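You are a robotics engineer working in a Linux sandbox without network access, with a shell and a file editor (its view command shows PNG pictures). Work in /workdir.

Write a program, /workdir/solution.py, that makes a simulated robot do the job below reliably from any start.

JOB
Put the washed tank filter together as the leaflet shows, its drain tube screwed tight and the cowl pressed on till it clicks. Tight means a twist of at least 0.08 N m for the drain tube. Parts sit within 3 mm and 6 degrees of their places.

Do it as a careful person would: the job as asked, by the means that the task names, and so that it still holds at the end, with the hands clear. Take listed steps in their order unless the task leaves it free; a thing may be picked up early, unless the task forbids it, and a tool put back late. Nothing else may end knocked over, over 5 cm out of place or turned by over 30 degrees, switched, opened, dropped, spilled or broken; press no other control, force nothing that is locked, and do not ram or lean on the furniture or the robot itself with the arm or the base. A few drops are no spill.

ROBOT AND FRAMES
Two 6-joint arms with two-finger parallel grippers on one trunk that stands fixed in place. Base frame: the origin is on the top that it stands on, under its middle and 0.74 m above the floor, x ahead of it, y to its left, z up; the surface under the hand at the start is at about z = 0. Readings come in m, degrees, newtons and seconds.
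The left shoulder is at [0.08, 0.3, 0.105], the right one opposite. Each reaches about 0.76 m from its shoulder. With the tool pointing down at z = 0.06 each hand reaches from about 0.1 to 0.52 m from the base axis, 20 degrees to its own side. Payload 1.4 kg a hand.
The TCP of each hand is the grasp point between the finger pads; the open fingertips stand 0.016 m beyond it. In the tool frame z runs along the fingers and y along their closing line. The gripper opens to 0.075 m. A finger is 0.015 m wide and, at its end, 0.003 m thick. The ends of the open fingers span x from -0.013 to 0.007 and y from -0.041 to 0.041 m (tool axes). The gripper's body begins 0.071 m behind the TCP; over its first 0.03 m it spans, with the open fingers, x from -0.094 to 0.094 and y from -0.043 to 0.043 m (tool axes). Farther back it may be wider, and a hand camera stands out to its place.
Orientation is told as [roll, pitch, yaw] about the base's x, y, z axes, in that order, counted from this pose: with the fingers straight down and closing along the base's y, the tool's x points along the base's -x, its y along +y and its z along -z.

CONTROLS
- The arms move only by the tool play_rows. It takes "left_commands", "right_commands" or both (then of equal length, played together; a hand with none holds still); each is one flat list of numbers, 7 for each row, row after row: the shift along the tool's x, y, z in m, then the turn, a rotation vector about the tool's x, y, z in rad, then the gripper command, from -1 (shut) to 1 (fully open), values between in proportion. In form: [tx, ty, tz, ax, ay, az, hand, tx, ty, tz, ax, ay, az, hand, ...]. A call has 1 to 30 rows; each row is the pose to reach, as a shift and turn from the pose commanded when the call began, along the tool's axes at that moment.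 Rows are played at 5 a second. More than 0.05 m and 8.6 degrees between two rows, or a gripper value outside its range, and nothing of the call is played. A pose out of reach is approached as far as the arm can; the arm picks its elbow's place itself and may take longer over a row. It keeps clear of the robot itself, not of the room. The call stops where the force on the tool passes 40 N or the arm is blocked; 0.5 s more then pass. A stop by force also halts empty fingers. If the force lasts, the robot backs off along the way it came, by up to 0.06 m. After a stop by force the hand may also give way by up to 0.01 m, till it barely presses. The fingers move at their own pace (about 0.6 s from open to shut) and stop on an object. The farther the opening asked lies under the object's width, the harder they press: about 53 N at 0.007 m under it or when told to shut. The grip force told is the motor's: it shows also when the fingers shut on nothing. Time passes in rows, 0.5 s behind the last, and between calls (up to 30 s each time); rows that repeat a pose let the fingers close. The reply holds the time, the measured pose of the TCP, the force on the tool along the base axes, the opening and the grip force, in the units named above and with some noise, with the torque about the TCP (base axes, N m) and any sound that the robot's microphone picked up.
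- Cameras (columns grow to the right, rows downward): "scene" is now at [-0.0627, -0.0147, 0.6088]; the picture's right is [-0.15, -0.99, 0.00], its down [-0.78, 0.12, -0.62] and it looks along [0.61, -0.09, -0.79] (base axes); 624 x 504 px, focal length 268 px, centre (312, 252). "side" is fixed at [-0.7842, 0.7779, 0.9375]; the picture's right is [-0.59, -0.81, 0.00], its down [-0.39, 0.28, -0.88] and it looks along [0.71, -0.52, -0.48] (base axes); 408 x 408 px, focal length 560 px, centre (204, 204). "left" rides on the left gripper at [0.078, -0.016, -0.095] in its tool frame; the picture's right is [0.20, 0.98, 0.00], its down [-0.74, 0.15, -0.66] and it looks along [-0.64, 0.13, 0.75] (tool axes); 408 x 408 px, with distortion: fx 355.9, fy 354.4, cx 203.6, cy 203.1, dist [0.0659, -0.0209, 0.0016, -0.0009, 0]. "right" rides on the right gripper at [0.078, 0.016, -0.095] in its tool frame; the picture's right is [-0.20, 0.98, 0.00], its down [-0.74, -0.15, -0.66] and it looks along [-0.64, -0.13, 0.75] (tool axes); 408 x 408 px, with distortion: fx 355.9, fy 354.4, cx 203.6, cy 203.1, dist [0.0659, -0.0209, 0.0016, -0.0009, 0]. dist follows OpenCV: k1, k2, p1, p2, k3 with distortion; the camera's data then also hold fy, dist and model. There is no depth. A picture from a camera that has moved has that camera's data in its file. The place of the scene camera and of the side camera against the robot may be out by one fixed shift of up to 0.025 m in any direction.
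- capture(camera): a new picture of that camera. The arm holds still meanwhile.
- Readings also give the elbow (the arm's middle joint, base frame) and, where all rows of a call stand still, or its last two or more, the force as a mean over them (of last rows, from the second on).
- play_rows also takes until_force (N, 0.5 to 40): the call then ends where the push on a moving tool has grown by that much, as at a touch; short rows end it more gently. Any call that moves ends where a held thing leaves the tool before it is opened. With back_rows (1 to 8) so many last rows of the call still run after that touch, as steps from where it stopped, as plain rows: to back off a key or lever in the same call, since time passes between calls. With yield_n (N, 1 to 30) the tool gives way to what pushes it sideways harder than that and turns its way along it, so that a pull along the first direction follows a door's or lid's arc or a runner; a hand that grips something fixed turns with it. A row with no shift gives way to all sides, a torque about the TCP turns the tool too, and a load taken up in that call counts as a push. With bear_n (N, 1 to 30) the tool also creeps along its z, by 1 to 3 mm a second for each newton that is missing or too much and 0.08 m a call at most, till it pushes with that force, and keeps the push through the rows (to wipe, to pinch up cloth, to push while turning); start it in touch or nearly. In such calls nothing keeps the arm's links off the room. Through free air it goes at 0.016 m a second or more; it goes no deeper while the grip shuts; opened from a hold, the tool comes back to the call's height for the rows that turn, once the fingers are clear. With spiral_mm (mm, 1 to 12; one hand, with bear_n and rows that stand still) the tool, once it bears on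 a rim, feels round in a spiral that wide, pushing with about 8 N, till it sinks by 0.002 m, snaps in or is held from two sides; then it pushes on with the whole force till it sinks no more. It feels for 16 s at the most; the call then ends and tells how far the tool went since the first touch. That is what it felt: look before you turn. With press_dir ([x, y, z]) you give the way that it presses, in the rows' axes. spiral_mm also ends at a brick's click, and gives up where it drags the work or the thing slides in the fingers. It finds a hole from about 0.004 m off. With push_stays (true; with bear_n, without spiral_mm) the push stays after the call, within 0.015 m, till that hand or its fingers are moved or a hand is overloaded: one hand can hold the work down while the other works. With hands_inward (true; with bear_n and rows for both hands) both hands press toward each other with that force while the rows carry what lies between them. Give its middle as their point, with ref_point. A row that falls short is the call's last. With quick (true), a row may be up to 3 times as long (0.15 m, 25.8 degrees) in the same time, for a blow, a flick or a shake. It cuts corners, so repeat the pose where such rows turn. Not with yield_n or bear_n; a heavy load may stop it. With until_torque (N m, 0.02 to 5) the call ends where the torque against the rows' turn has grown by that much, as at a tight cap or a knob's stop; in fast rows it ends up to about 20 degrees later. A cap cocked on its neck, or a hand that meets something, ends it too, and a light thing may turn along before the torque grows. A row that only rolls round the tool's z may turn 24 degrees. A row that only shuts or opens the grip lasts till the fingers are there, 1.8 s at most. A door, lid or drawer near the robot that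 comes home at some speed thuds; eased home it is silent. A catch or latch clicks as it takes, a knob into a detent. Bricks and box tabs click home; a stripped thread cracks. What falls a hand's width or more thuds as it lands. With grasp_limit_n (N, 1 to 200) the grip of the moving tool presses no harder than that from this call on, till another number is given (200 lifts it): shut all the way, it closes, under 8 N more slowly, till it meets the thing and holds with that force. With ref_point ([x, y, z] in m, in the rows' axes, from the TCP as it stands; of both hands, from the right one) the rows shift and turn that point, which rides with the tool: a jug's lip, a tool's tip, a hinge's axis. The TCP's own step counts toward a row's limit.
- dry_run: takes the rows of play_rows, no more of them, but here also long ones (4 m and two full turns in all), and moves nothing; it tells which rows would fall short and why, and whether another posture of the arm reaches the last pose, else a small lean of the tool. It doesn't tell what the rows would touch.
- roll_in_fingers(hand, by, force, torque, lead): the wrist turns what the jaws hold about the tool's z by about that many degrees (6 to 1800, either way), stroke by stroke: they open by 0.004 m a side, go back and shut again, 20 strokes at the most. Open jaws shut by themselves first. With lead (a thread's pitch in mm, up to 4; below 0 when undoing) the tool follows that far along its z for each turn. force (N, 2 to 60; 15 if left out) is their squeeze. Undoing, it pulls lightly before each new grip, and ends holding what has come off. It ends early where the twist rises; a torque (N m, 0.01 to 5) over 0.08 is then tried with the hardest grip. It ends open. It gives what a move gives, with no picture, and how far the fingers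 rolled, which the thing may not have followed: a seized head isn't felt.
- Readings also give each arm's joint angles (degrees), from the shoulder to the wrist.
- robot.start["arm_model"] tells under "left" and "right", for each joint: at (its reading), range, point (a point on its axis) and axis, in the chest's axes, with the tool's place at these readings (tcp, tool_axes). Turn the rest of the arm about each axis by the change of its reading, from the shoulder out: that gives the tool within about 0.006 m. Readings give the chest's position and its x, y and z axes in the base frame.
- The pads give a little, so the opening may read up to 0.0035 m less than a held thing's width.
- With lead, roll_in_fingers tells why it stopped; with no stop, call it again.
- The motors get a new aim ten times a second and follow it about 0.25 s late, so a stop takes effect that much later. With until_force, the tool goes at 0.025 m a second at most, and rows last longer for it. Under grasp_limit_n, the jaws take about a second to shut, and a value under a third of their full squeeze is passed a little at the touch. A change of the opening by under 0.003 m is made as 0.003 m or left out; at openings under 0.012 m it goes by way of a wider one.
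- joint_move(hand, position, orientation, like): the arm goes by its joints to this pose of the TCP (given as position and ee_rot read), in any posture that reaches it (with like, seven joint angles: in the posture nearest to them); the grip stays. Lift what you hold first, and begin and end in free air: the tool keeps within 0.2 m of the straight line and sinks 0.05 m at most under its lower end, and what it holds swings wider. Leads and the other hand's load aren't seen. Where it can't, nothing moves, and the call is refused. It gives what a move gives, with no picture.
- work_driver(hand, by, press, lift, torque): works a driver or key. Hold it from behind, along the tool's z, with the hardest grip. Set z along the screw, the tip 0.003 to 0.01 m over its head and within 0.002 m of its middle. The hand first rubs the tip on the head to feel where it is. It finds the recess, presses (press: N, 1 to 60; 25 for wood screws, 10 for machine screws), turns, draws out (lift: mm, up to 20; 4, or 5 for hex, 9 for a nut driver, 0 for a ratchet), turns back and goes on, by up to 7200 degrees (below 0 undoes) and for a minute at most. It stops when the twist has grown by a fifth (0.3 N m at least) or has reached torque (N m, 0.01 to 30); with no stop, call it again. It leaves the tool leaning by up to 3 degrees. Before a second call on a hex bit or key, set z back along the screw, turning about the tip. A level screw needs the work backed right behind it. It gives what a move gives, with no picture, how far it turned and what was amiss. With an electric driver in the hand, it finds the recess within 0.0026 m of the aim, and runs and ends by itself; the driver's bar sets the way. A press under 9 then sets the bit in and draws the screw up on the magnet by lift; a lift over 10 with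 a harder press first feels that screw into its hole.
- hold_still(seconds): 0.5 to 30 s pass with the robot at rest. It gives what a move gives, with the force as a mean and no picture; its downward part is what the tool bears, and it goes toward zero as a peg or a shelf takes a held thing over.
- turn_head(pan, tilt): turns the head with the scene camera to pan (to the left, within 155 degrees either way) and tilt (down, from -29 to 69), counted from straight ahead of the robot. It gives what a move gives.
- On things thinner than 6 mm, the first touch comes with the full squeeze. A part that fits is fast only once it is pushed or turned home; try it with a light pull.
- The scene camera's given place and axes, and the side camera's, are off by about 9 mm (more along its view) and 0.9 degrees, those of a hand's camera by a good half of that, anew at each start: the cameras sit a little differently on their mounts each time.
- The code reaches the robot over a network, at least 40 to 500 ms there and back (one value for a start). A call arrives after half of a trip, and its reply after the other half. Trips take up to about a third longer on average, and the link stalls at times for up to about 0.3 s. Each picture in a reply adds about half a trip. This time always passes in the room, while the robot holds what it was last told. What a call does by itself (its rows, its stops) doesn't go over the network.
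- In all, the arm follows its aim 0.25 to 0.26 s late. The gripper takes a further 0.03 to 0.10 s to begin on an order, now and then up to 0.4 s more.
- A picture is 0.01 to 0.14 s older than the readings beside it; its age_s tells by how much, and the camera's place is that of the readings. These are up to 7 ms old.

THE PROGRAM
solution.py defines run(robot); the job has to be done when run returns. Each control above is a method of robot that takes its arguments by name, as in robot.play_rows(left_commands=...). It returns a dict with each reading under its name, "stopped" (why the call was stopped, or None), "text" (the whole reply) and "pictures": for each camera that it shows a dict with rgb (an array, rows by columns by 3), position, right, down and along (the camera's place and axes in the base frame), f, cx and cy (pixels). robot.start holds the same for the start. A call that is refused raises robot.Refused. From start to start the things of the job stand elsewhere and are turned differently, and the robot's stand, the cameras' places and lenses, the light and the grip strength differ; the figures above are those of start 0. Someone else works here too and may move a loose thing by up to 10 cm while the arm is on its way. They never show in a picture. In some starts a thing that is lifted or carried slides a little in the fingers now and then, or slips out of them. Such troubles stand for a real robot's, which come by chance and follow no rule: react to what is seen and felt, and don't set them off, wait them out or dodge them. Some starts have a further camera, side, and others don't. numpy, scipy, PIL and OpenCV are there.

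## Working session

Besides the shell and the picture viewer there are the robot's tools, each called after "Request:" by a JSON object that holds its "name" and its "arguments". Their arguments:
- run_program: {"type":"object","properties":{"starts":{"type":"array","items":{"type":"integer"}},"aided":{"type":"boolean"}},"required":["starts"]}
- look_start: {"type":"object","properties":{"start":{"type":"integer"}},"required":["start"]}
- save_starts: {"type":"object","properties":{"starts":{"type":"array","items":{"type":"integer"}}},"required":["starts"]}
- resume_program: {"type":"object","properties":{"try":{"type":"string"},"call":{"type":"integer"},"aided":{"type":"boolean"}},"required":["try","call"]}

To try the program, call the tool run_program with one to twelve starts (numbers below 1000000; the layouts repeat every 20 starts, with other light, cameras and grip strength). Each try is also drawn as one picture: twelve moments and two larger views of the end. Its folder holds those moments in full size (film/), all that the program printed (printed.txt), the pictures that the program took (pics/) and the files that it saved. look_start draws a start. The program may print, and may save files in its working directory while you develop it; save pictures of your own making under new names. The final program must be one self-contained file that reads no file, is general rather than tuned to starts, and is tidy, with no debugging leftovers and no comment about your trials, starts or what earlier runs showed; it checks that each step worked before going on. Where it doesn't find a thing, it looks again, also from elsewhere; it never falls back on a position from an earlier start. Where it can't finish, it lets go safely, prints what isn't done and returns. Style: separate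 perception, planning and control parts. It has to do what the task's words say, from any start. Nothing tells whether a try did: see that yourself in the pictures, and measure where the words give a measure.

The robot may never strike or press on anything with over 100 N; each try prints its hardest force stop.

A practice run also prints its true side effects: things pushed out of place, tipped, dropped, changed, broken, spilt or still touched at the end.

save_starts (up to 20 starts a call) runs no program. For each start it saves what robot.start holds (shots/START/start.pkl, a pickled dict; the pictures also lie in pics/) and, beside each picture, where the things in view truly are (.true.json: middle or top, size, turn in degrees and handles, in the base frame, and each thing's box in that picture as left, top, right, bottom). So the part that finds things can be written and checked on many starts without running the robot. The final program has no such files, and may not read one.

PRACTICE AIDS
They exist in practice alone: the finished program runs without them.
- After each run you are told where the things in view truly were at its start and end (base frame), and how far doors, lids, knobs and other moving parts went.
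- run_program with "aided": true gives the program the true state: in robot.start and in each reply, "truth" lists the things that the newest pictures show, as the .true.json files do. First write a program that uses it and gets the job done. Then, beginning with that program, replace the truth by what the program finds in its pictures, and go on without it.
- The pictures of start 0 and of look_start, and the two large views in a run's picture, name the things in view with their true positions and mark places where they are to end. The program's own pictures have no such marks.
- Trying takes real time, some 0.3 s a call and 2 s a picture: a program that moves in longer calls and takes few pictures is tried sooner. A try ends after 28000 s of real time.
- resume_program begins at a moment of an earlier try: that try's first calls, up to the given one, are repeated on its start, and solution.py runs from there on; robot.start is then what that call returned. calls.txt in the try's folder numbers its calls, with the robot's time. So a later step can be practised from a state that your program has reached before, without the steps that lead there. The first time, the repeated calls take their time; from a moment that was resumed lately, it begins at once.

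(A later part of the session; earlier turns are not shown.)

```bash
    body = [block((-58, (-94, 9), (-52, 52)), (-100, (-94, 9), (-52, 52))),
            block((-100, (-76, -12), (-32, 32)), (-150, (-76, -12), (-32, 32))),
            block((-105, (-12, 70), (0, side * 30)), (-125, (-12, 70), (0, side * 30))),
            block((-89, (70, 104), (0, side * 36)), (-123, (70, 104), (0, side * 36)))]
    return np.array(fingers) * MM, np.array(body) * MM


def arm_balls(arm, joints):
    """Middles and radii of balls that cover an arm from its foot to its wrist."""
    bones = arm.skeleton(joints)
    foot = np.broadcast_to(arm.base * [1, 1, 0.3], bones[..., :1, :].shape)
    shares = np.linspace(0, 1, 5, endpoint=False)[:, None]
    links = [bones[..., i, None, :] * (1 - shares) + bones[..., i + 1, None, :] * shares for i in (0, 1)]
    radii = np.r_[55, 55, 45, 42, 42, 45, 55, 45, 40, 40, 40, 45, 45] * MM
    return np.concatenate([foot, *links, bones[..., 2:, :]], -2), radii
E
cat > src/3_perception.py <<'E'


# ======================================================================================
# Perception: fitting a model to a picture
# ======================================================================================

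def ramp(values, low, high):
    return np.clip((values - low) / (high - low), 0, 1)


def sample(image, pixels):
    """Interpolated image values at an array of pixels with two leading axes; zero outside."""
    return cv2.remap(image, np.ascontiguousarray(pixels, np.float32), None, cv2.INTER_LINEAR)


class Picture:
    """One camera picture with its lens, its colour classes and the directions of its edges."""

    def __init__(self, camera, data):
        self.camera = camera
        axes = Rotation.from_matrix(np.column_stack([data["right"], data["down"], data["along"]]))
        self.told = pose(data["position"], axes.as_matrix())
        self.focal = np.array([data["f"], data.get("fy", data["f"])])
        self.centre = np.array([data["cx"], data["cy"]])
        self.lens = list(data.get("dist", [0] * 5))
        self.rgb = cv2.GaussianBlur(self._balanced(np.asarray(data["rgb"], np.float32)), (0, 0), 0.6)
        self.size = np.array(self.rgb.shape[1::-1])
        self.tints = self._tints()
        self.grain = self._grain()
        self.free = np.ones(self.rgb.shape[:2], np.float32)

    @staticmethod
    def _balanced(rgb):
        """The picture scaled so that the pale table and paper come out neutral, at 1."""
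        pixels = rgb[::4, ::4].reshape(-1, 3)
        pale = pixels[pixels.min(1) >= np.percentile(pixels.min(1), 85)]
        white = np.median(pale, 0)
        return rgb / np.clip(white, max(0.75 * white.max(), 110), None)

    def _tints(self):
        red, green, blue = np.moveaxis(self.rgb, -1, 0)
        light = self.rgb.max(-1)
        scale = light + 0.08
        vivid = (light - self.rgb.min(-1)) / scale
        return {RED: ramp((red - green) / scale, 0.35, 0.5) * ramp((green - blue) / scale, 0.25, 0.15),
                YELLOW: ramp((np.minimum(red, green) - blue) / scale, 0.18, 0.36),
                BLUE: ramp((blue - red) / scale, 0.3, 0.55),
                BLACK: ramp(light, 0.5, 0.3) * ramp(vivid, 0.4, 0.2),
                GREY: ramp(vivid, 0.5, 0.3) * ramp(light, 0.2, 0.3) * ramp((blue - red) / scale, 0.02, 0.08)}

    def _grain(self):
        """Per pixel the cosine and sine of twice the edge's normal, shrunk where the edge is weak."""
        shade = np.sqrt(self.rgb + 0.02)
        dx, dy = (cv2.Scharr(shade, cv2.CV_32F, *order) / 32 for order in ((1, 0), (0, 1)))
        xx, yy, xy = (dx * dx).sum(-1), (dy * dy).sum(-1), (dx * dy).sum(-1)
        return np.dstack([xx - yy, 2 * xy]) / (xx + yy + 0.012 ** 2)[..., None]

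    def project(self, points):
        """Pixels of points in the camera's frame; those behind it land far outside."""
        depth = np.maximum(points[..., 2], 1 * MM)
        x, y = points[..., 0] / depth, points[..., 1] / depth
        k1, k2, p1, p2, k3 = self.lens
        square = np.minimum(x * x + y * y, 1.5)
        gain = 1 + square * (k1 + square * (k2 + square * k3))
        bent = [x * gain + p2 * square + np.clip(2 * x * (p1 * y + p2 * x), -0.1, 0.1),
                y * gain + p1 * square + np.clip(2 * y * (p1 * y + p2 * x), -0.1, 0.1)]
        return np.stack(bent, -1) * self.focal + self.centre

    def draw(self, outline, frames):
        """Pixels of an outline at one or many poses, and its outward normals there."""
        pixels = self.project(apply(frames, outline.points))
        along = unit(self.project(apply(frames, outline.points + 0.1 * MM * outline.along)) - pixels)
        normals = along[..., ::-1] * [1, -1]
        outward = self.project(apply(frames, outline.points + 0.1 * MM * outline.outward)) - pixels
        return pixels, np.where((normals * outward).sum(-1, keepdims=True) < 0, -normals, normals)

    def cover(self, image, points, grow):
        """Blanks the convex hull of points (camera frame) in an image, grown by some pixels."""
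        points = points[points[:, 2] > 10 * MM]
        if len(points) > 2:
            hull = cv2.convexHull(np.clip(self.project(points), -5000, 5000).round().astype(np.int32))
            cv2.fillConvexPoly(image, hull, 0)
            cv2.polylines(image, [hull], True, 0, 2 * grow)

    def tint_at(self, outline, pixels, blur=0):
        """For pixels of shape (many, points, 2): how much each has the colour of its outline point."""
        values = np.zeros(pixels.shape[:2], np.float32)
        for tint in set(outline.tint) - {PLAIN}:
            image = cv2.GaussianBlur(self.tints[tint], (0, 0), blur) if blur else self.tints[tint]
            values[:, outline.tint == tint] = sample(image, pixels[:, outline.tint == tint])
        return values

    def agreement(self, pixels, normals, blur=0):
        """How well the picture's edges run across the normals, from -1 to 1."""
        grain = sample(cv2.GaussianBlur(self.grain, (0, 0), blur) if blur else self.grain, pixels)
        x, y = normals[..., 0], normals[..., 1]
        return grain[..., 0] * (x * x - y * y) + grain[..., 1] * 2 * x * y

    def rate(self, outline, frames, blur, free):
        """A rough score for many poses of an outline, forgiving of errors of about blur pixels."""
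        pixels, normals = self.draw(outline, frames)
        probe = normals * (1 + blur)
        inside, outside = (self.tint_at(outline, pixels + side * probe, blur / 2) for side in (-1, 1))
        colour = outline.rim * (inside - 0.7 * outside)
        return (((1 + blur / 2) * self.agreement(pixels, normals, blur) + colour) * sample(free, pixels)).mean(1)

    def edges(self, outline, pixels, normals, reach):
        """The likeliest edge within reach of each pixel: its offset along the normal, and a weight."""
        offsets = np.arange(-reach - 1, reach + 1.1, 0.5)
        line = pixels + offsets[:, None, None] * normals
        beside = normals[:, ::-1] * [1.2, -1.2]
        colours = sum(sample(self.rgb, line + side * beside) for side in (-1, 0, 1)) / 3
        strength = np.linalg.norm(colours[2:] - colours[:-2], axis=-1)
        tints = np.pad(self.tint_at(outline, line), ((2, 2), (0, 0)), "edge")
        fall = np.clip(tints[:-6] - tints[6:], 0, 1) * outline.rim
        before, middle, after = strength[:-2], strength[1:-1], strength[2:]
        offsets = offsets[2:-2, None]
        merit = ((middle >= before) & (middle > after) & (middle > 0.02)) * np.sqrt(middle) * (0.3 + fall[1:-1])
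        merit = merit * np.exp(-0.5 * (offsets / (0.6 * reach)) ** 2)
        best = merit.argmax(0), np.arange(len(pixels))
        exact = offsets + 0.25 * (before - after) / np.minimum(before - 2 * middle + after, -1e-9)
        weight = (merit[best] > 0) * np.minimum(middle[best] / 0.08, 1)
        return np.where(weight > 0, exact[best], 0), weight * np.where(fall[1:-1][best] > 0.3, 1, min(1, 3 / reach) ** 2)


Sighting = namedtuple("Sighting", "frame root pull quality count surprise")


class Matcher:
    """Fits one thing to one picture; all frames are in the camera's frame, others may hide the thing."""

    FEWEST_POINTS = 14
    DRAWS = np.random.default_rng(0).standard_normal((2000, 6)) * 1.4

    def __init__(self, picture, thing, others):
        self.picture, self.thing, self.others = picture, thing, others

    def outline(self, frame, others=()):
        eye = inverse(frame)[:3, 3]
        spacing = (4 if self.picture.camera in HANDS else 2) * np.linalg.norm(eye) / self.picture.focal[0]
        outline = self.thing.outline(eye, spacing)
        for other, place in others:
            inside = inverse(place)
            points = apply(inside @ frame, outline.points + 0.1 * MM * outline.outward)
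            outline = outline.take(~other.hides(inside[:3, 3], points))
        return outline

    def in_view(self, outline, frame):
        pixels = self.picture.project(apply(frame, outline.points))
        framed = ((pixels > 4) & (pixels < self.picture.size - 5)).all(1)
        return outline.take(framed & (sample(self.picture.free, pixels[None])[0] > 0.99) if framed.any() else framed)

    def slopes(self, outline, frame, normals):
        """How far each outline point moves along its normal (pixels) as the frame is nudged."""
        points = apply(frame, outline.points)
        moved = self.picture.project(points + 1e-6 * np.eye(3)[:, None]) - self.picture.project(points)
        push = (moved * normals).sum(-1).T / 1e-6
        return np.c_[push, np.cross(points - frame[:3, 3], push)]

    def refine(self, frame, expected, cov, reach):
        """Pulls the outline onto the nearest edges. The seventh unknown is how much silhouettes bloom."""
        prior = np.pad(np.linalg.inv(cov), (0, 1))
        prior[6, 6] = 0.3 ** -2
        reaches = [r for r in (24, 16, 10, 7, 4.5) if r <= reach] + [3, 2.5, 2, 2]
        for count, reach in enumerate(reaches):
            if count % 3 == 0:
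                outline = self.in_view(self.outline(frame, self.others), frame)
                if len(outline.points) < self.FEWEST_POINTS:
                    return None
            pixels, normals = self.picture.draw(outline, frame)
            offsets, weights = self.picture.edges(outline, pixels, normals, reach)
            slopes = np.c_[self.slopes(outline, frame, normals), outline.rim]
            weights = weights / (reach / 4) ** 2 / max(2, len(offsets) / 60)
            drawn_back = prior @ np.r_[difference(expected, frame), 0]
            step = np.zeros(7)
            for width in (reach / 2, reach / 3, reach / 4):
                weighted = slopes.T * weights / (1 + ((offsets - slopes @ step) / width) ** 2) ** 2
                step = np.linalg.solve(weighted @ slopes + prior, weighted @ offsets + drawn_back)
            fitted, frame = frame, nudged(frame, step[:6])
        root, pull = self._evidence(weighted @ slopes + np.diag([0] * 6 + [prior[6, 6]]), weighted @ offsets)
        change = difference(frame, expected)
        return Sighting(frame, root, pull - root @ difference(frame, fitted), self.quality(outline, frame),
                        len(offsets), change @ prior[:6, :6] @ change)

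    @staticmethod
    def _evidence(information, gradient):
        """The fit as six unit-noise equations root @ change = pull, none surer than the models are true."""
        share = information[:6, 6] / information[6, 6]
        gradient = gradient[:6] - share * gradient[6]
        information = information[:6, :6] - np.outer(share, information[6, :6])
        floor = np.r_[0.12 * MM, 0.12 * MM, 0.3 * MM, np.full(3, 0.15 * DEG)]
        values, vectors = np.linalg.eigh(information * np.outer(floor, floor))
        values = np.maximum(values, 1e-9)
        root = (vectors * np.sqrt(values / (1 + values))).T / floor
        return root, vectors.T @ (gradient * floor) / np.sqrt(values * (1 + values))

    def quality(self, outline, frame):
        """Near 1 where the picture has an edge all along the outline and the right colour inside it."""
        pixels, normals = self.picture.draw(outline, frame[None])
        edges = self.picture.agreement(pixels, normals).mean()
        tinted = outline.rim & (outline.tint != PLAIN)
        wrong = 1 - self.picture.tint_at(outline, pixels - 2 * normals)[0, tinted]
        return edges * (1 - ramp(wrong.sum() / (tinted.sum() + 10), 0.4, 0.9))

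    def track(self, expected, cov):
        """The best fit near an expected pose, or None where too little of the thing is in view."""
        cov = cov + spread(0.1, 0.05)
        outline = self.outline(expected, self.others)
        shown = self.in_view(outline, expected)
        if len(shown.points) < self.FEWEST_POINTS:
            return None
        slopes = self.slopes(shown, expected, self.picture.draw(shown, expected)[1])
        doubt = np.sqrt(((slopes @ cov) * slopes).sum(1).mean())
        starts, reach = [expected], 3
        if doubt > 1:
            blur = np.clip(doubt / 6, 1, 4)
            draws = self.DRAWS[:int(100 * min(doubt, 20))]
            frames = nudged(expected, draws @ np.linalg.cholesky(cov).T)
            scores = self.picture.rate(outline.thinned(150), frames, blur, self.picture.free)
            starts, reach = self.leaders(frames, scores * (1 - 0.004 * (draws ** 2).sum(1)), 3), min(2 * doubt, 5 * blur)
        return self.best(self.refine(start, expected, cov, reach) for start in starts)

    def search(self, frames, spacing, cov_at, free):
        """The best fit among many poses that lie about spacing apart."""
        pixels = self.picture.project(frames[:, :3, 3])
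        frames = frames[((pixels > -20) & (pixels < self.picture.size + 20)).all(1)]
        if not len(frames):
            return None
        eyes = -np.einsum("nji,nj->ni", frames[:, :3, :3], frames[:, :3, 3])
        if isinstance(self.thing, Part):
            spin = about(2, np.arctan2(eyes[:, 1], eyes[:, 0]))
            frames, eyes = frames @ pose(rotation=spin), np.einsum("nji,nj->ni", spin, eyes)
        blur = max(1, 0.5 * spacing * self.picture.focal[0] / np.median(frames[:, 2, 3]))
        aspects, scores = np.round(unit(eyes) * 4) @ [1, 10, 100], np.zeros(len(frames))
        for aspect in np.unique(aspects):
            alike = np.flatnonzero(aspects == aspect)
            outline = self.outline(frames[alike[len(alike) // 2]])
            for most, share in ((16, 0.1), (90, 1)):
                for batch in np.array_split(alike, len(alike) // 5000 + 1):
                    scores[batch] = self.picture.rate(outline.thinned(most), frames[batch], blur, free)
                alike = alike[np.argsort(-scores[alike])]
                scores[alike[int(share * len(alike)) + 1:]] = -1
                alike = alike[:int(share * len(alike)) + 1]
        starts = self.leaders(frames, scores, 5)
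        return self.best(self.refine(start, start, cov_at(start), 4 * blur) for start in starts)

    def leaders(self, frames, scores, count):
        """The best scoring poses that differ from each other in the picture."""
        frames, chosen = frames[np.argsort(-scores)[:300]], []
        marks = self.picture.project(apply(frames, [[0, 0, 0], [0, 0, 0.04]]))
        while len(frames) and len(chosen) < count:
            chosen.append(frames[0])
            apart = np.abs(marks - marks[0]).max((1, 2)) > 4
            frames, marks = frames[apart], marks[apart]
        return chosen

    @staticmethod
    def best(sightings):
        def merit(sighting):
            return sighting.quality * sighting.count ** 0.25 * (1 - 0.004 * sighting.surprise)

        return max(filter(None, sightings), key=merit, default=None)


# ======================================================================================
# Perception: one estimate of the arms' errors, the cameras' mounts and the things' places
# ======================================================================================

class Filter:
    """An iterated Kalman filter over named blocks. A frame_of maps rows of states to frames."""

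    def __init__(self):
        self.mean, self.cov, self.blocks = np.zeros(0), np.zeros((0, 0)), {}

    def put(self, name, mean, cov):
        if name not in self.blocks:
            self.blocks[name] = slice(len(self.mean), len(self.mean) + len(mean))
            self.mean, self.cov = np.pad(self.mean, (0, len(mean))), np.pad(self.cov, (0, len(mean)))
        block = self.blocks[name]
        self.cov[block, :] = self.cov[:, block] = 0
        self.mean[block], self.cov[block, block] = mean, cov

    def get(self, name, states=None):
        return (self.mean if states is None else states)[..., self.blocks[name]]

    def loosen(self, name, cov):
        self.cov[self.blocks[name], self.blocks[name]] += cov

    def rewrite(self, name, mean, slope):
        """Replaces a block by a function of the state with this value and slope."""
        change = np.eye(len(self.mean))
        change[self.blocks[name]] = slope
        self.mean[self.blocks[name]], self.cov = mean, change @ self.cov @ change.T

    def fade(self, name, keep, sigma):
        block = self.blocks[name]
        self.rewrite(name, keep * self.mean[block], keep[:, None] * np.eye(len(self.mean))[block])
        self.loosen(name, np.diag((1 - keep ** 2) * sigma ** 2))

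    def linearise(self, frame_of, mean=None):
        size = len(self.mean)
        frames = frame_of((self.mean if mean is None else mean) + 1e-6 * np.eye(size + 1, size, -1))
        return frames[0], difference(frames[1:], frames[0]).T / 1e-6

    def predict(self, frame_of):
        frame, slope = self.linearise(frame_of)
        return frame, slope @ self.cov @ slope.T

    def absorb(self, frame_of, sighting):
        mean = self.mean
        for _ in range(3):
            frame, slope = self.linearise(frame_of, mean)
            slope = sighting.root @ slope
            gain = np.linalg.solve(slope @ self.cov @ slope.T + np.eye(6), slope @ self.cov).T
            miss = sighting.pull - sighting.root @ difference(frame, sighting.frame)
            mean = self.mean + gain @ (miss + slope @ (mean - self.mean))
        rest = np.eye(len(mean)) - gain @ slope
        self.mean, self.cov = mean, rest @ self.cov @ rest.T + gain @ gain.T


def read_pose(reply, hand):
    rotation = Rotation.from_euler("xyz", reply[hand + "_ee_rot"], degrees=True).as_matrix()
    return pose(reply[hand + "_position"], rotation @ FINGERS_DOWN)


class World:
    """Where the hands, the cameras and the things truly are, as far as readings and pictures tell."""

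    PLAY = np.array([0.12, 0.1, 0.12, 0.15, 0.15, 0.15]) * DEG
    BACKLASH = 0.2 * DEG

    def __init__(self, start):
        self.filter = Filter()
        self.arms = {hand: Kinematics(start, hand) for hand in HANDS}
        self.joints = {hand: self.arms[hand].solve(read_pose(start, hand))[0] for hand in HANDS}
        self.slack = dict.fromkeys(HANDS, 0.0)
        self.gaps, self.holders, self.anchors = {}, {}, {}
        self.filter.put("scene", np.zeros(6), spread(18, 1.0))
        for hand in HANDS:
            self.filter.put((hand, "offset"), np.zeros(6), np.eye(6) * (2.2 * DEG) ** 2)
            self.filter.put((hand, "sag"), np.zeros(3), np.eye(3) * (3 * DEG) ** 2)
            self.filter.put((hand, "backlash"), [self.BACKLASH], [[(0.1 * DEG) ** 2]])
            self.filter.put((hand, "play"), np.zeros(6), np.diag(self.PLAY ** 2))
            self.filter.put((hand, "mount"), np.zeros(6), spread([3, 3, 7], 0.4, CAMERA_MOUNTS[hand][:3, :3]))
        self.read(start)

    def read(self, reply):
        """Takes in the readings; what was known of a joint's play fades as it moves."""
        for hand in HANDS:
            joints = self.arms[hand].solve(read_pose(reply, hand))[0]
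            moved = joints - self.joints[hand]
            self.slack[hand] = np.clip(self.slack[hand] + moved[0] / self.BACKLASH, -1, 1)
            self.filter.fade((hand, "play"), np.exp(-np.abs(moved) / (4 * DEG)), self.PLAY)
            self.filter.loosen((hand, "offset"), np.eye(6) * np.linalg.norm(moved) * (0.1 * DEG) ** 2)
            self.joints[hand], self.gaps[hand] = joints, reply[hand + "_finger_gap"]

    def joint_error(self, hand, joints, slack, states=None):
        """True minus read joint angles: fixed offsets, sag under the arm's weight, backlash and play."""
        bones = self.arms[hand].skeleton(joints)
        levers = (bones[3, :2] - bones[:3, :2]) @ [np.cos(joints[0]), np.sin(joints[0])] - [0.25, 0.2, 0.02]
        error = self.filter.get((hand, "offset"), states) + self.filter.get((hand, "play"), states)
        error[..., 1:4] += self.filter.get((hand, "sag"), states) * levers
        error[..., :1] -= self.filter.get((hand, "backlash"), states) * slack
        return error

    def true_joints(self, hand, states=None):
        return self.joints[hand] + self.joint_error(hand, self.joints[hand], self.slack[hand], states)

    def tool(self, hand, states=None):
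        return self.arms[hand].forward(self.true_joints(hand, states))

    def camera(self, picture, states=None):
        if picture.camera not in HANDS:
            return nudged(picture.told, self.filter.get("scene", states))
        mount = nudged(CAMERA_MOUNTS[picture.camera], self.filter.get((picture.camera, "mount"), states))
        return self.tool(picture.camera, states) @ mount

    def local(self, name, states=None):
        """A thing's frame in the hand that holds it, or else in the base frame."""
        return nudged(self.anchors[name], self.filter.get(name, states))

    def frame(self, name, states=None):
        local = self.local(name, states)
        return self.tool(self.holders[name], states) @ local if self.holders[name] else local

    def place(self, name, frame, cov):
        self.anchors[name], self.holders[name] = frame, None
        self.filter.put(name, np.zeros(6), cov)

    def forget(self, name):
        self.holders.pop(name, None)

    def hand_over(self, name, hand):
        """From now on the thing moves with this hand, or with none."""
        def frame_of(states):
            frames = self.frame(name, states)
            return inverse(self.tool(hand, states)) @ frames if hand else frames

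        self.anchors[name], slope = self.filter.linearise(frame_of)
        self.filter.rewrite(name, np.zeros(6), slope)
        self.holders[name] = hand

    def held(self, hand):
        return next((name for name, holder in self.holders.items() if holder == hand), None)

    def support(self, points):
        """The height of the board or table under points."""
        if "board" not in self.holders:
            return np.zeros(points.shape[:-1])
        on_board = np.abs(apply(inverse(self.frame("board")), points)[..., :2]).max(-1) < BOARD.half
        return on_board * 8 * MM


def resting_poses(world, name, stance, middle, span, spacing):
    """A grid of poses in which a thing may rest: 'upright', 'lying' or 'inverted'."""
    axes = [np.arange(at - half, at + half, spacing) for at, half in zip(middle, span)]
    spots = np.stack(np.meshgrid(*axes, [0.0]), -1).reshape(-1, 3)
    if name not in PARTS:
        return pose(spots[:, None], about(2, np.arange(-40, 41, 5) * DEG)).reshape(-1, 4, 4)
    part = PARTS[name]
    tipped = about(1, {"upright": 0, "inverted": np.pi, "lying": np.pi / 2 - part.lying_slope}[stance])
    body = pose([-tipped[0, 2] * part.height / 2, 0, -(part.skin @ tipped[2]).min()], tipped)
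    headings = np.arange(0, 2 * np.pi, 2.5 * spacing / part.height) if stance == "lying" else [0.0]
    spots[:, 2] = world.support(spots)
    return (pose(spots[:, None], about(2, headings)) @ body).reshape(-1, 4, 4)


def resting_doubt(name, frame, sideways):
    """How well a resting thing's pose is known when its place is known to some mm."""
    if name not in PARTS:
        return spread([sideways, sideways, 0.2], [0.1, 0.1, 4])
    if abs(frame[2, 2]) < 0.5:
        return spread([sideways, sideways, 3], [2.5, 2.5, 6])
    lean = 2 if name == "tube" else 0.4
    return spread([sideways, sideways, 0.3], [lean, lean, 0.1])


class Eyes:
    """Reads pictures into the world's estimate."""

    GOOD = 0.45
    TABLE_MIDDLE, TABLE_SPAN = (0.30, 0.0), (0.24, 0.4)

    def __init__(self, world):
        self.world = world

    def open(self, camera, data):
        """A picture in which what the robot itself covers is marked."""
        picture, world = Picture(camera, data), self.world
        to_camera = inverse(world.camera(picture))
        for hand in HANDS:
            for block in np.concatenate(gripper_blocks(hand, world.gaps[hand]))[:9 if hand == camera else None]:
                picture.cover(picture.free, apply(to_camera @ world.tool(hand), block), 3)
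            middles, radii = arm_balls(world.arms[hand], world.true_joints(hand))
            ring = about(2, np.arange(8) * 45 * DEG)[:, :, 0]
            balls = apply(to_camera, middles)[:, None] + 0.8 * radii[:, None, None] * ring
            for pair in zip(balls, balls[1:]) if hand != camera else ():
                picture.cover(picture.free, np.concatenate(pair), 1)
        return picture

    def calibrate(self, hand, data):
        """Learns from the open fingers' silhouette where the camera sits on its hand."""
        picture, world = Picture(hand, data), self.world
        picture.free[int(0.85 * picture.size[1]):] = 0

        def frame_of(states):
            return inverse(world.camera(picture, states)) @ world.tool(hand, states)

        sighting = Matcher(picture, Thing(Fingers(world.gaps[hand])), []).track(*world.filter.predict(frame_of))
        return self._accept(frame_of, sighting)

    def _accept(self, frame_of, sighting):
        good = sighting is not None and sighting.quality > self.GOOD and sighting.surprise < 60
        if good:
            self.world.filter.absorb(frame_of, sighting)
        return good

    def _matcher(self, picture, name):
        to_camera = inverse(self.world.camera(picture))
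        others = [(THINGS[other], to_camera @ self.world.frame(other)) for other in self.world.holders if other != name]
        return Matcher(picture, THINGS[name], others)

    def _frame_of(self, picture, name):
        return lambda states: inverse(self.world.camera(picture, states)) @ self.world.frame(name, states)

    def track(self, picture, name):
        """True if the thing is seen where expected, False if it is not there, None if the picture can't tell."""
        frame_of = self._frame_of(picture, name)
        sighting = self._matcher(picture, name).track(*self.world.filter.predict(frame_of))
        if self._accept(frame_of, sighting):
            return True
        return False if sighting and sighting.count > 60 else None

    def find(self, picture, name, stances=("upright",), middle=TABLE_MIDDLE, span=TABLE_SPAN):
        """Searches a patch of the table for a thing, whatever was believed of it before."""
        world = self.world
        camera, doubt = world.filter.predict(lambda states: world.camera(picture, states))
        to_camera, free = inverse(camera), picture.free.copy()
        for other in world.holders.keys() & PARTS.keys() - {name}:
            picture.cover(free, apply(to_camera @ world.frame(other), PARTS[other].skin), 1)
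        spacing = 4 * MM if name in PARTS else 6 * MM
        frames = np.concatenate([resting_poses(world, name, stance, middle, span, spacing) for stance in stances])
        swing = np.kron(np.eye(2), to_camera[:3, :3])
        vague = spread(1, 0.3) if "board" in world.holders else doubt

        def cov_at(frame):
            return swing @ (resting_doubt(name, camera @ frame, 6) + vague) @ swing.T

        sighting = self._matcher(picture, name).search(to_camera @ frames, spacing, cov_at, free)
        if sighting is None or sighting.quality < self.GOOD:
            return False
        found = camera @ sighting.frame
        nearest = np.linalg.norm(frames[:, :3, 3] - found[:3, 3], axis=1) - 0.1 * frames[:, :3, 2] @ found[:3, 2]
        if name not in PARTS:
            nearest -= 0.1 * frames[:, :3, 0] @ found[:3, 0]
        rest = frames[nearest.argmin()]
        world.place(name, rest, resting_doubt(name, rest, 40))
        if name in PARTS:
            spun = swing_onto(rest[:3, 2], found[:3, 2]) @ rest[:3, :3]
            sighting = sighting._replace(frame=to_camera @ pose(found[:3, 3], spun))
        world.filter.absorb(self._frame_of(picture, name), sighting)
        return True
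E
cat > build.sh <<'E'
#!/bin/bash
# ./build.sh            -> final solution.py ; ./build.sh dev [extra.py] -> with dev hooks
cd /workdir
cat src/[0-9]_*.py > dev/core.py
if [ "$1" = dev ]; then cat dev/core.py dev/hooks.py $2 > solution.py; elif [ "$1" = final ]; then cp dev/core.py solution.py; fi
E
chmod +x build.sh; ./build.sh
cat > dev/hooks.py <<'E'


# ---------------- development hooks (not part of the final program) ----------------
import pickle, time, copy
np.set_printoptions(precision=2, suppress=True, linewidth=200)
DBG = dict(draw=[], quiet=False)


def _wrap(cls, name):
    def deco(f):
        orig = getattr(cls, name)
        setattr(cls, name, lambda self, *a, **k: f(orig, self, *a, **k))
    return deco


def thing_name(thing):
    return next((n for n, t in THINGS.items() if t is thing), 'fingers')


def _note(self, s, kind):
    if s is not None:
        o = self.in_view(self.outline(s.frame, self.others), s.frame)
        if len(o.points):
            px, nm = self.picture.draw(o, s.frame)
            DBG['draw'].append((thing_name(self.thing), kind, s, px, self.picture.agreement(px[None], nm[None])[0]))
    return s


@_wrap(Matcher, 'track')
def _(orig, self, *a, **k): return _note(self, orig(self, *a, **k), 't')


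@_wrap(Matcher, 'search')
def _(orig, self, *a, **k): return _note(self, orig(self, *a, **k), 'S')


def overlay(picture, k=1.5, crop=None):
    im = (np.clip(picture.rgb[:, :, ::-1] * 200, 0, 255) * (0.6 + 0.4 * picture.free[..., None])).astype(np.uint8)
    im = cv2.resize(im, None, fx=k, fy=k, interpolation=cv2.INTER_CUBIC)
    text = []
    for name, kind, s, px, ag in DBG['draw']:
        ok = s.quality > Eyes.GOOD and s.surprise < 60
        for (u, v), a in zip(px, ag):
            cv2.circle(im, (int(((u + .5) * k - .5) * 16), int(((v + .5) * k - .5) * 16)), 13, (0, 0, 255) if not ok else (0, 255, 0) if a > .4 else (255, 0, 255), -1, cv2.LINE_AA, 4)
        text.append('%s%s q%.2f n%d s%.0f' % (name, '*' if kind == 'S' else '', s.quality, s.count, s.surprise))
    if crop is not None: im = im[int(crop[1] * k):int(crop[3] * k), int(crop[0] * k):int(crop[2] * k)].copy()
    for i, t in enumerate(text): cv2.putText(im, t, (4, im.shape[0] - 6 - 14 * i), 0, .45, (0, 255, 255), 1, cv2.LINE_AA)
    DBG['draw'] = []
    return im, ' | '.join(text)
E
cat > tools/ld.py <<'E'
import os
exec(compile(open('/workdir/dev/core.py').read()+open('/workdir/dev/hooks.py').read(),'/tmp/all.py','exec'))
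open('/tmp/all.py','w').write(open('/workdir/dev/core.py').read()+open('/workdir/dev/hooks.py').read())
def sheet(ims,cols,path='/tmp/s.png'):
    h=max(i.shape[0] for i in ims); w=max(i.shape[1] for i in ims)
    ims=[np.pad(i,((0,h-i.shape[0]),(0,w-i.shape[1]),(0,0))) for i in ims]
    while len(ims)%cols: ims.append(np.zeros_like(ims[0]))
    cv2.imwrite(path,np.vstack([np.hstack(ims[i:i+cols]) for i in range(0,len(ims),cols)]))
E
cat > tools/t_scene.py <<'E'
exec(open('/workdir/tools/ld.py').read())
import sys
ims=[]
for s in range(int(sys.argv[1]),int(sys.argv[2])):
    st=pickle.load(open(f'shots/{s}/start.pkl','rb')); w=World(st); e=Eyes(w); t=time.time()
    for h in HANDS: e.calibrate(h,st['pictures'][h])
    print(s,[(round(d[2].quality,2),round(d[2].surprise)) for d in DBG['draw']],end=' '); DBG['draw']=[]
    p=e.open('scene',st['pictures']['scene'])
    for n in THINGS:
        if n in PARTS and 'board' in w.holders: e.find(p,n,('upright','lying') if n=='tube' else ('upright',),w.frame('board')[:2,3],(.12,.12))
        else: e.find(p,n)
    c=p.project(apply(inverse(w.camera(p)),w.frame('board')[:3,3]+[0.02,.08,0])) if 'board' in w.holders else np.array([300,250])
    im,tx=overlay(p,2.2,(c[0]-105,c[1]-70,c[0]+105,c[1]+90)); ims.append(im); print(tx,'%.1fs'%(time.time()-t))
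sheet(ims,4)
E
python tools/t_scene.py 0 12
```

```text
/dev/vda        252G  1.8G   80G   3% /
0 [(np.float64(0.98), 11), (np.float64(0.98), 4)] board* q0.69 n127 s3 | sump* q0.68 n236 s1 | seal* q0.96 n77 s0 | basket* q0.91 n121 s0 | cowl* q0.78 n46 s0 | mesh* q0.74 n95 s0 | tube* q0.55 n66 s0 4.8s
1 [(np.float64(0.98), 4), (np.float64(0.93), 1)] board* q0.79 n133 s0 | sump* q0.70 n251 s0 | seal* q0.97 n83 s0 | basket* q0.92 n123 s0 | cowl* q0.84 n48 s0 | mesh* q0.81 n107 s0 | tube* q0.63 n86 s1 4.3s
2 [(np.float64(0.98), 1), (np.float64(0.97), 6)] board* q0.66 n156 s1 | sump* q0.74 n291 s1 | seal* q0.96 n99 s0 | basket* q0.89 n150 s0 | cowl* q0.77 n57 s0 | mesh* q0.74 n115 s0 | tube* q0.65 n81 s0 4.3s
3 [(np.float64(0.98), 9), (np.float64(0.98), 2)] board* q0.68 n127 s1 | sump* q0.65 n235 s0 | seal* q0.96 n77 s0 | basket* q0.90 n120 s0 | cowl* q0.77 n45 s0 | mesh* q0.76 n98 s0 | tube* q0.35 n66 s1 4.5s
4 [(np.float64(0.96), 5), (np.float64(0.98), 9)] board* q0.68 n118 s1 | sump* q0.65 n214 s0 | seal* q0.94 n75 s0 | basket* q0.89 n111 s0 | cowl* q0.77 n44 s0 | mesh* q0.66 n94 s0 | tube* q0.48 n62 s0 4.4s
5 [(np.float64(0.97), 2), (np.float64(0.98), 3)] board* q0.69 n133 s0 | sump* q0.66 n250 s1 | seal* q0.96 n83 s0 | basket* q0.91 n123 s0 | cowl* q0.79 n46 s0 | mesh* q0.69 n99 s0 | tube* q0.60 n66 s0 4.5s
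6 [(np.float64(0.97), 7), (np.float64(0.97), 12)] board* q0.72 n133 s0 | sump* q0.69 n243 s0 | seal* q0.96 n85 s0 | basket* q0.91 n125 s0 | cowl* q0.77 n47 s0 | mesh* q0.76 n109 s0 | tube* q0.33 n72 s0 4.5s
7 [(np.float64(0.98), 4), (np.float64(0.98), 4)] board* q0.81 n129 s0 | sump* q0.71 n245 s0 | seal* q0.95 n83 s0 | basket* q0.90 n122 s0 | cowl* q0.77 n46 s0 | mesh* q0.72 n97 s0 | tube* q0.65 n73 s1 4.3s
8 [(np.float64(0.97), 6), (np.float64(0.99), 6)] board* q0.71 n118 s0 | sump* q0.67 n221 s0 | seal* q0.95 n75 s0 | basket* q0.90 n109 s0 | cowl* q0.68 n41 s1 | mesh* q0.75 n93 s0 | tube* q0.53 n63 s0 4.2s
9 [(np.float64(0.98), 6), (np.float64(0.98), 4)] board* q0.68 n122 s0 | sump* q0.69 n220 s0 | seal* q0.96 n75 s0 | basket* q0.90 n114 s0 | cowl* q0.79 n44 s0 | mesh* q0.75 n94 s0 | tube* q0.53 n64 s0 4.4s
10 [(np.float64(0.98), 4), (np.float64(0.98), 7)] board* q0.59 n150 s1 | sump* q0.70 n283 s0 | seal* q0.96 n95 s0 | basket* q0.90 n140 s0 | cowl* q0.81 n55 s0 | mesh* q0.70 n106 s0 | tube* q0.52 n78 s0 4.3s
11 [(np.float64(0.97), 3), (np.float64(0.98), 1)] board* q0.68 n152 s1 | sump* q0.70 n275 s1 | seal* q0.97 n96 s0 | basket* q0.90 n145 s0 | cowl* q0.81 n55 s0 | mesh* q0.80 n122 s0 | tube* q0.59 n81 s0 4.3s
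```

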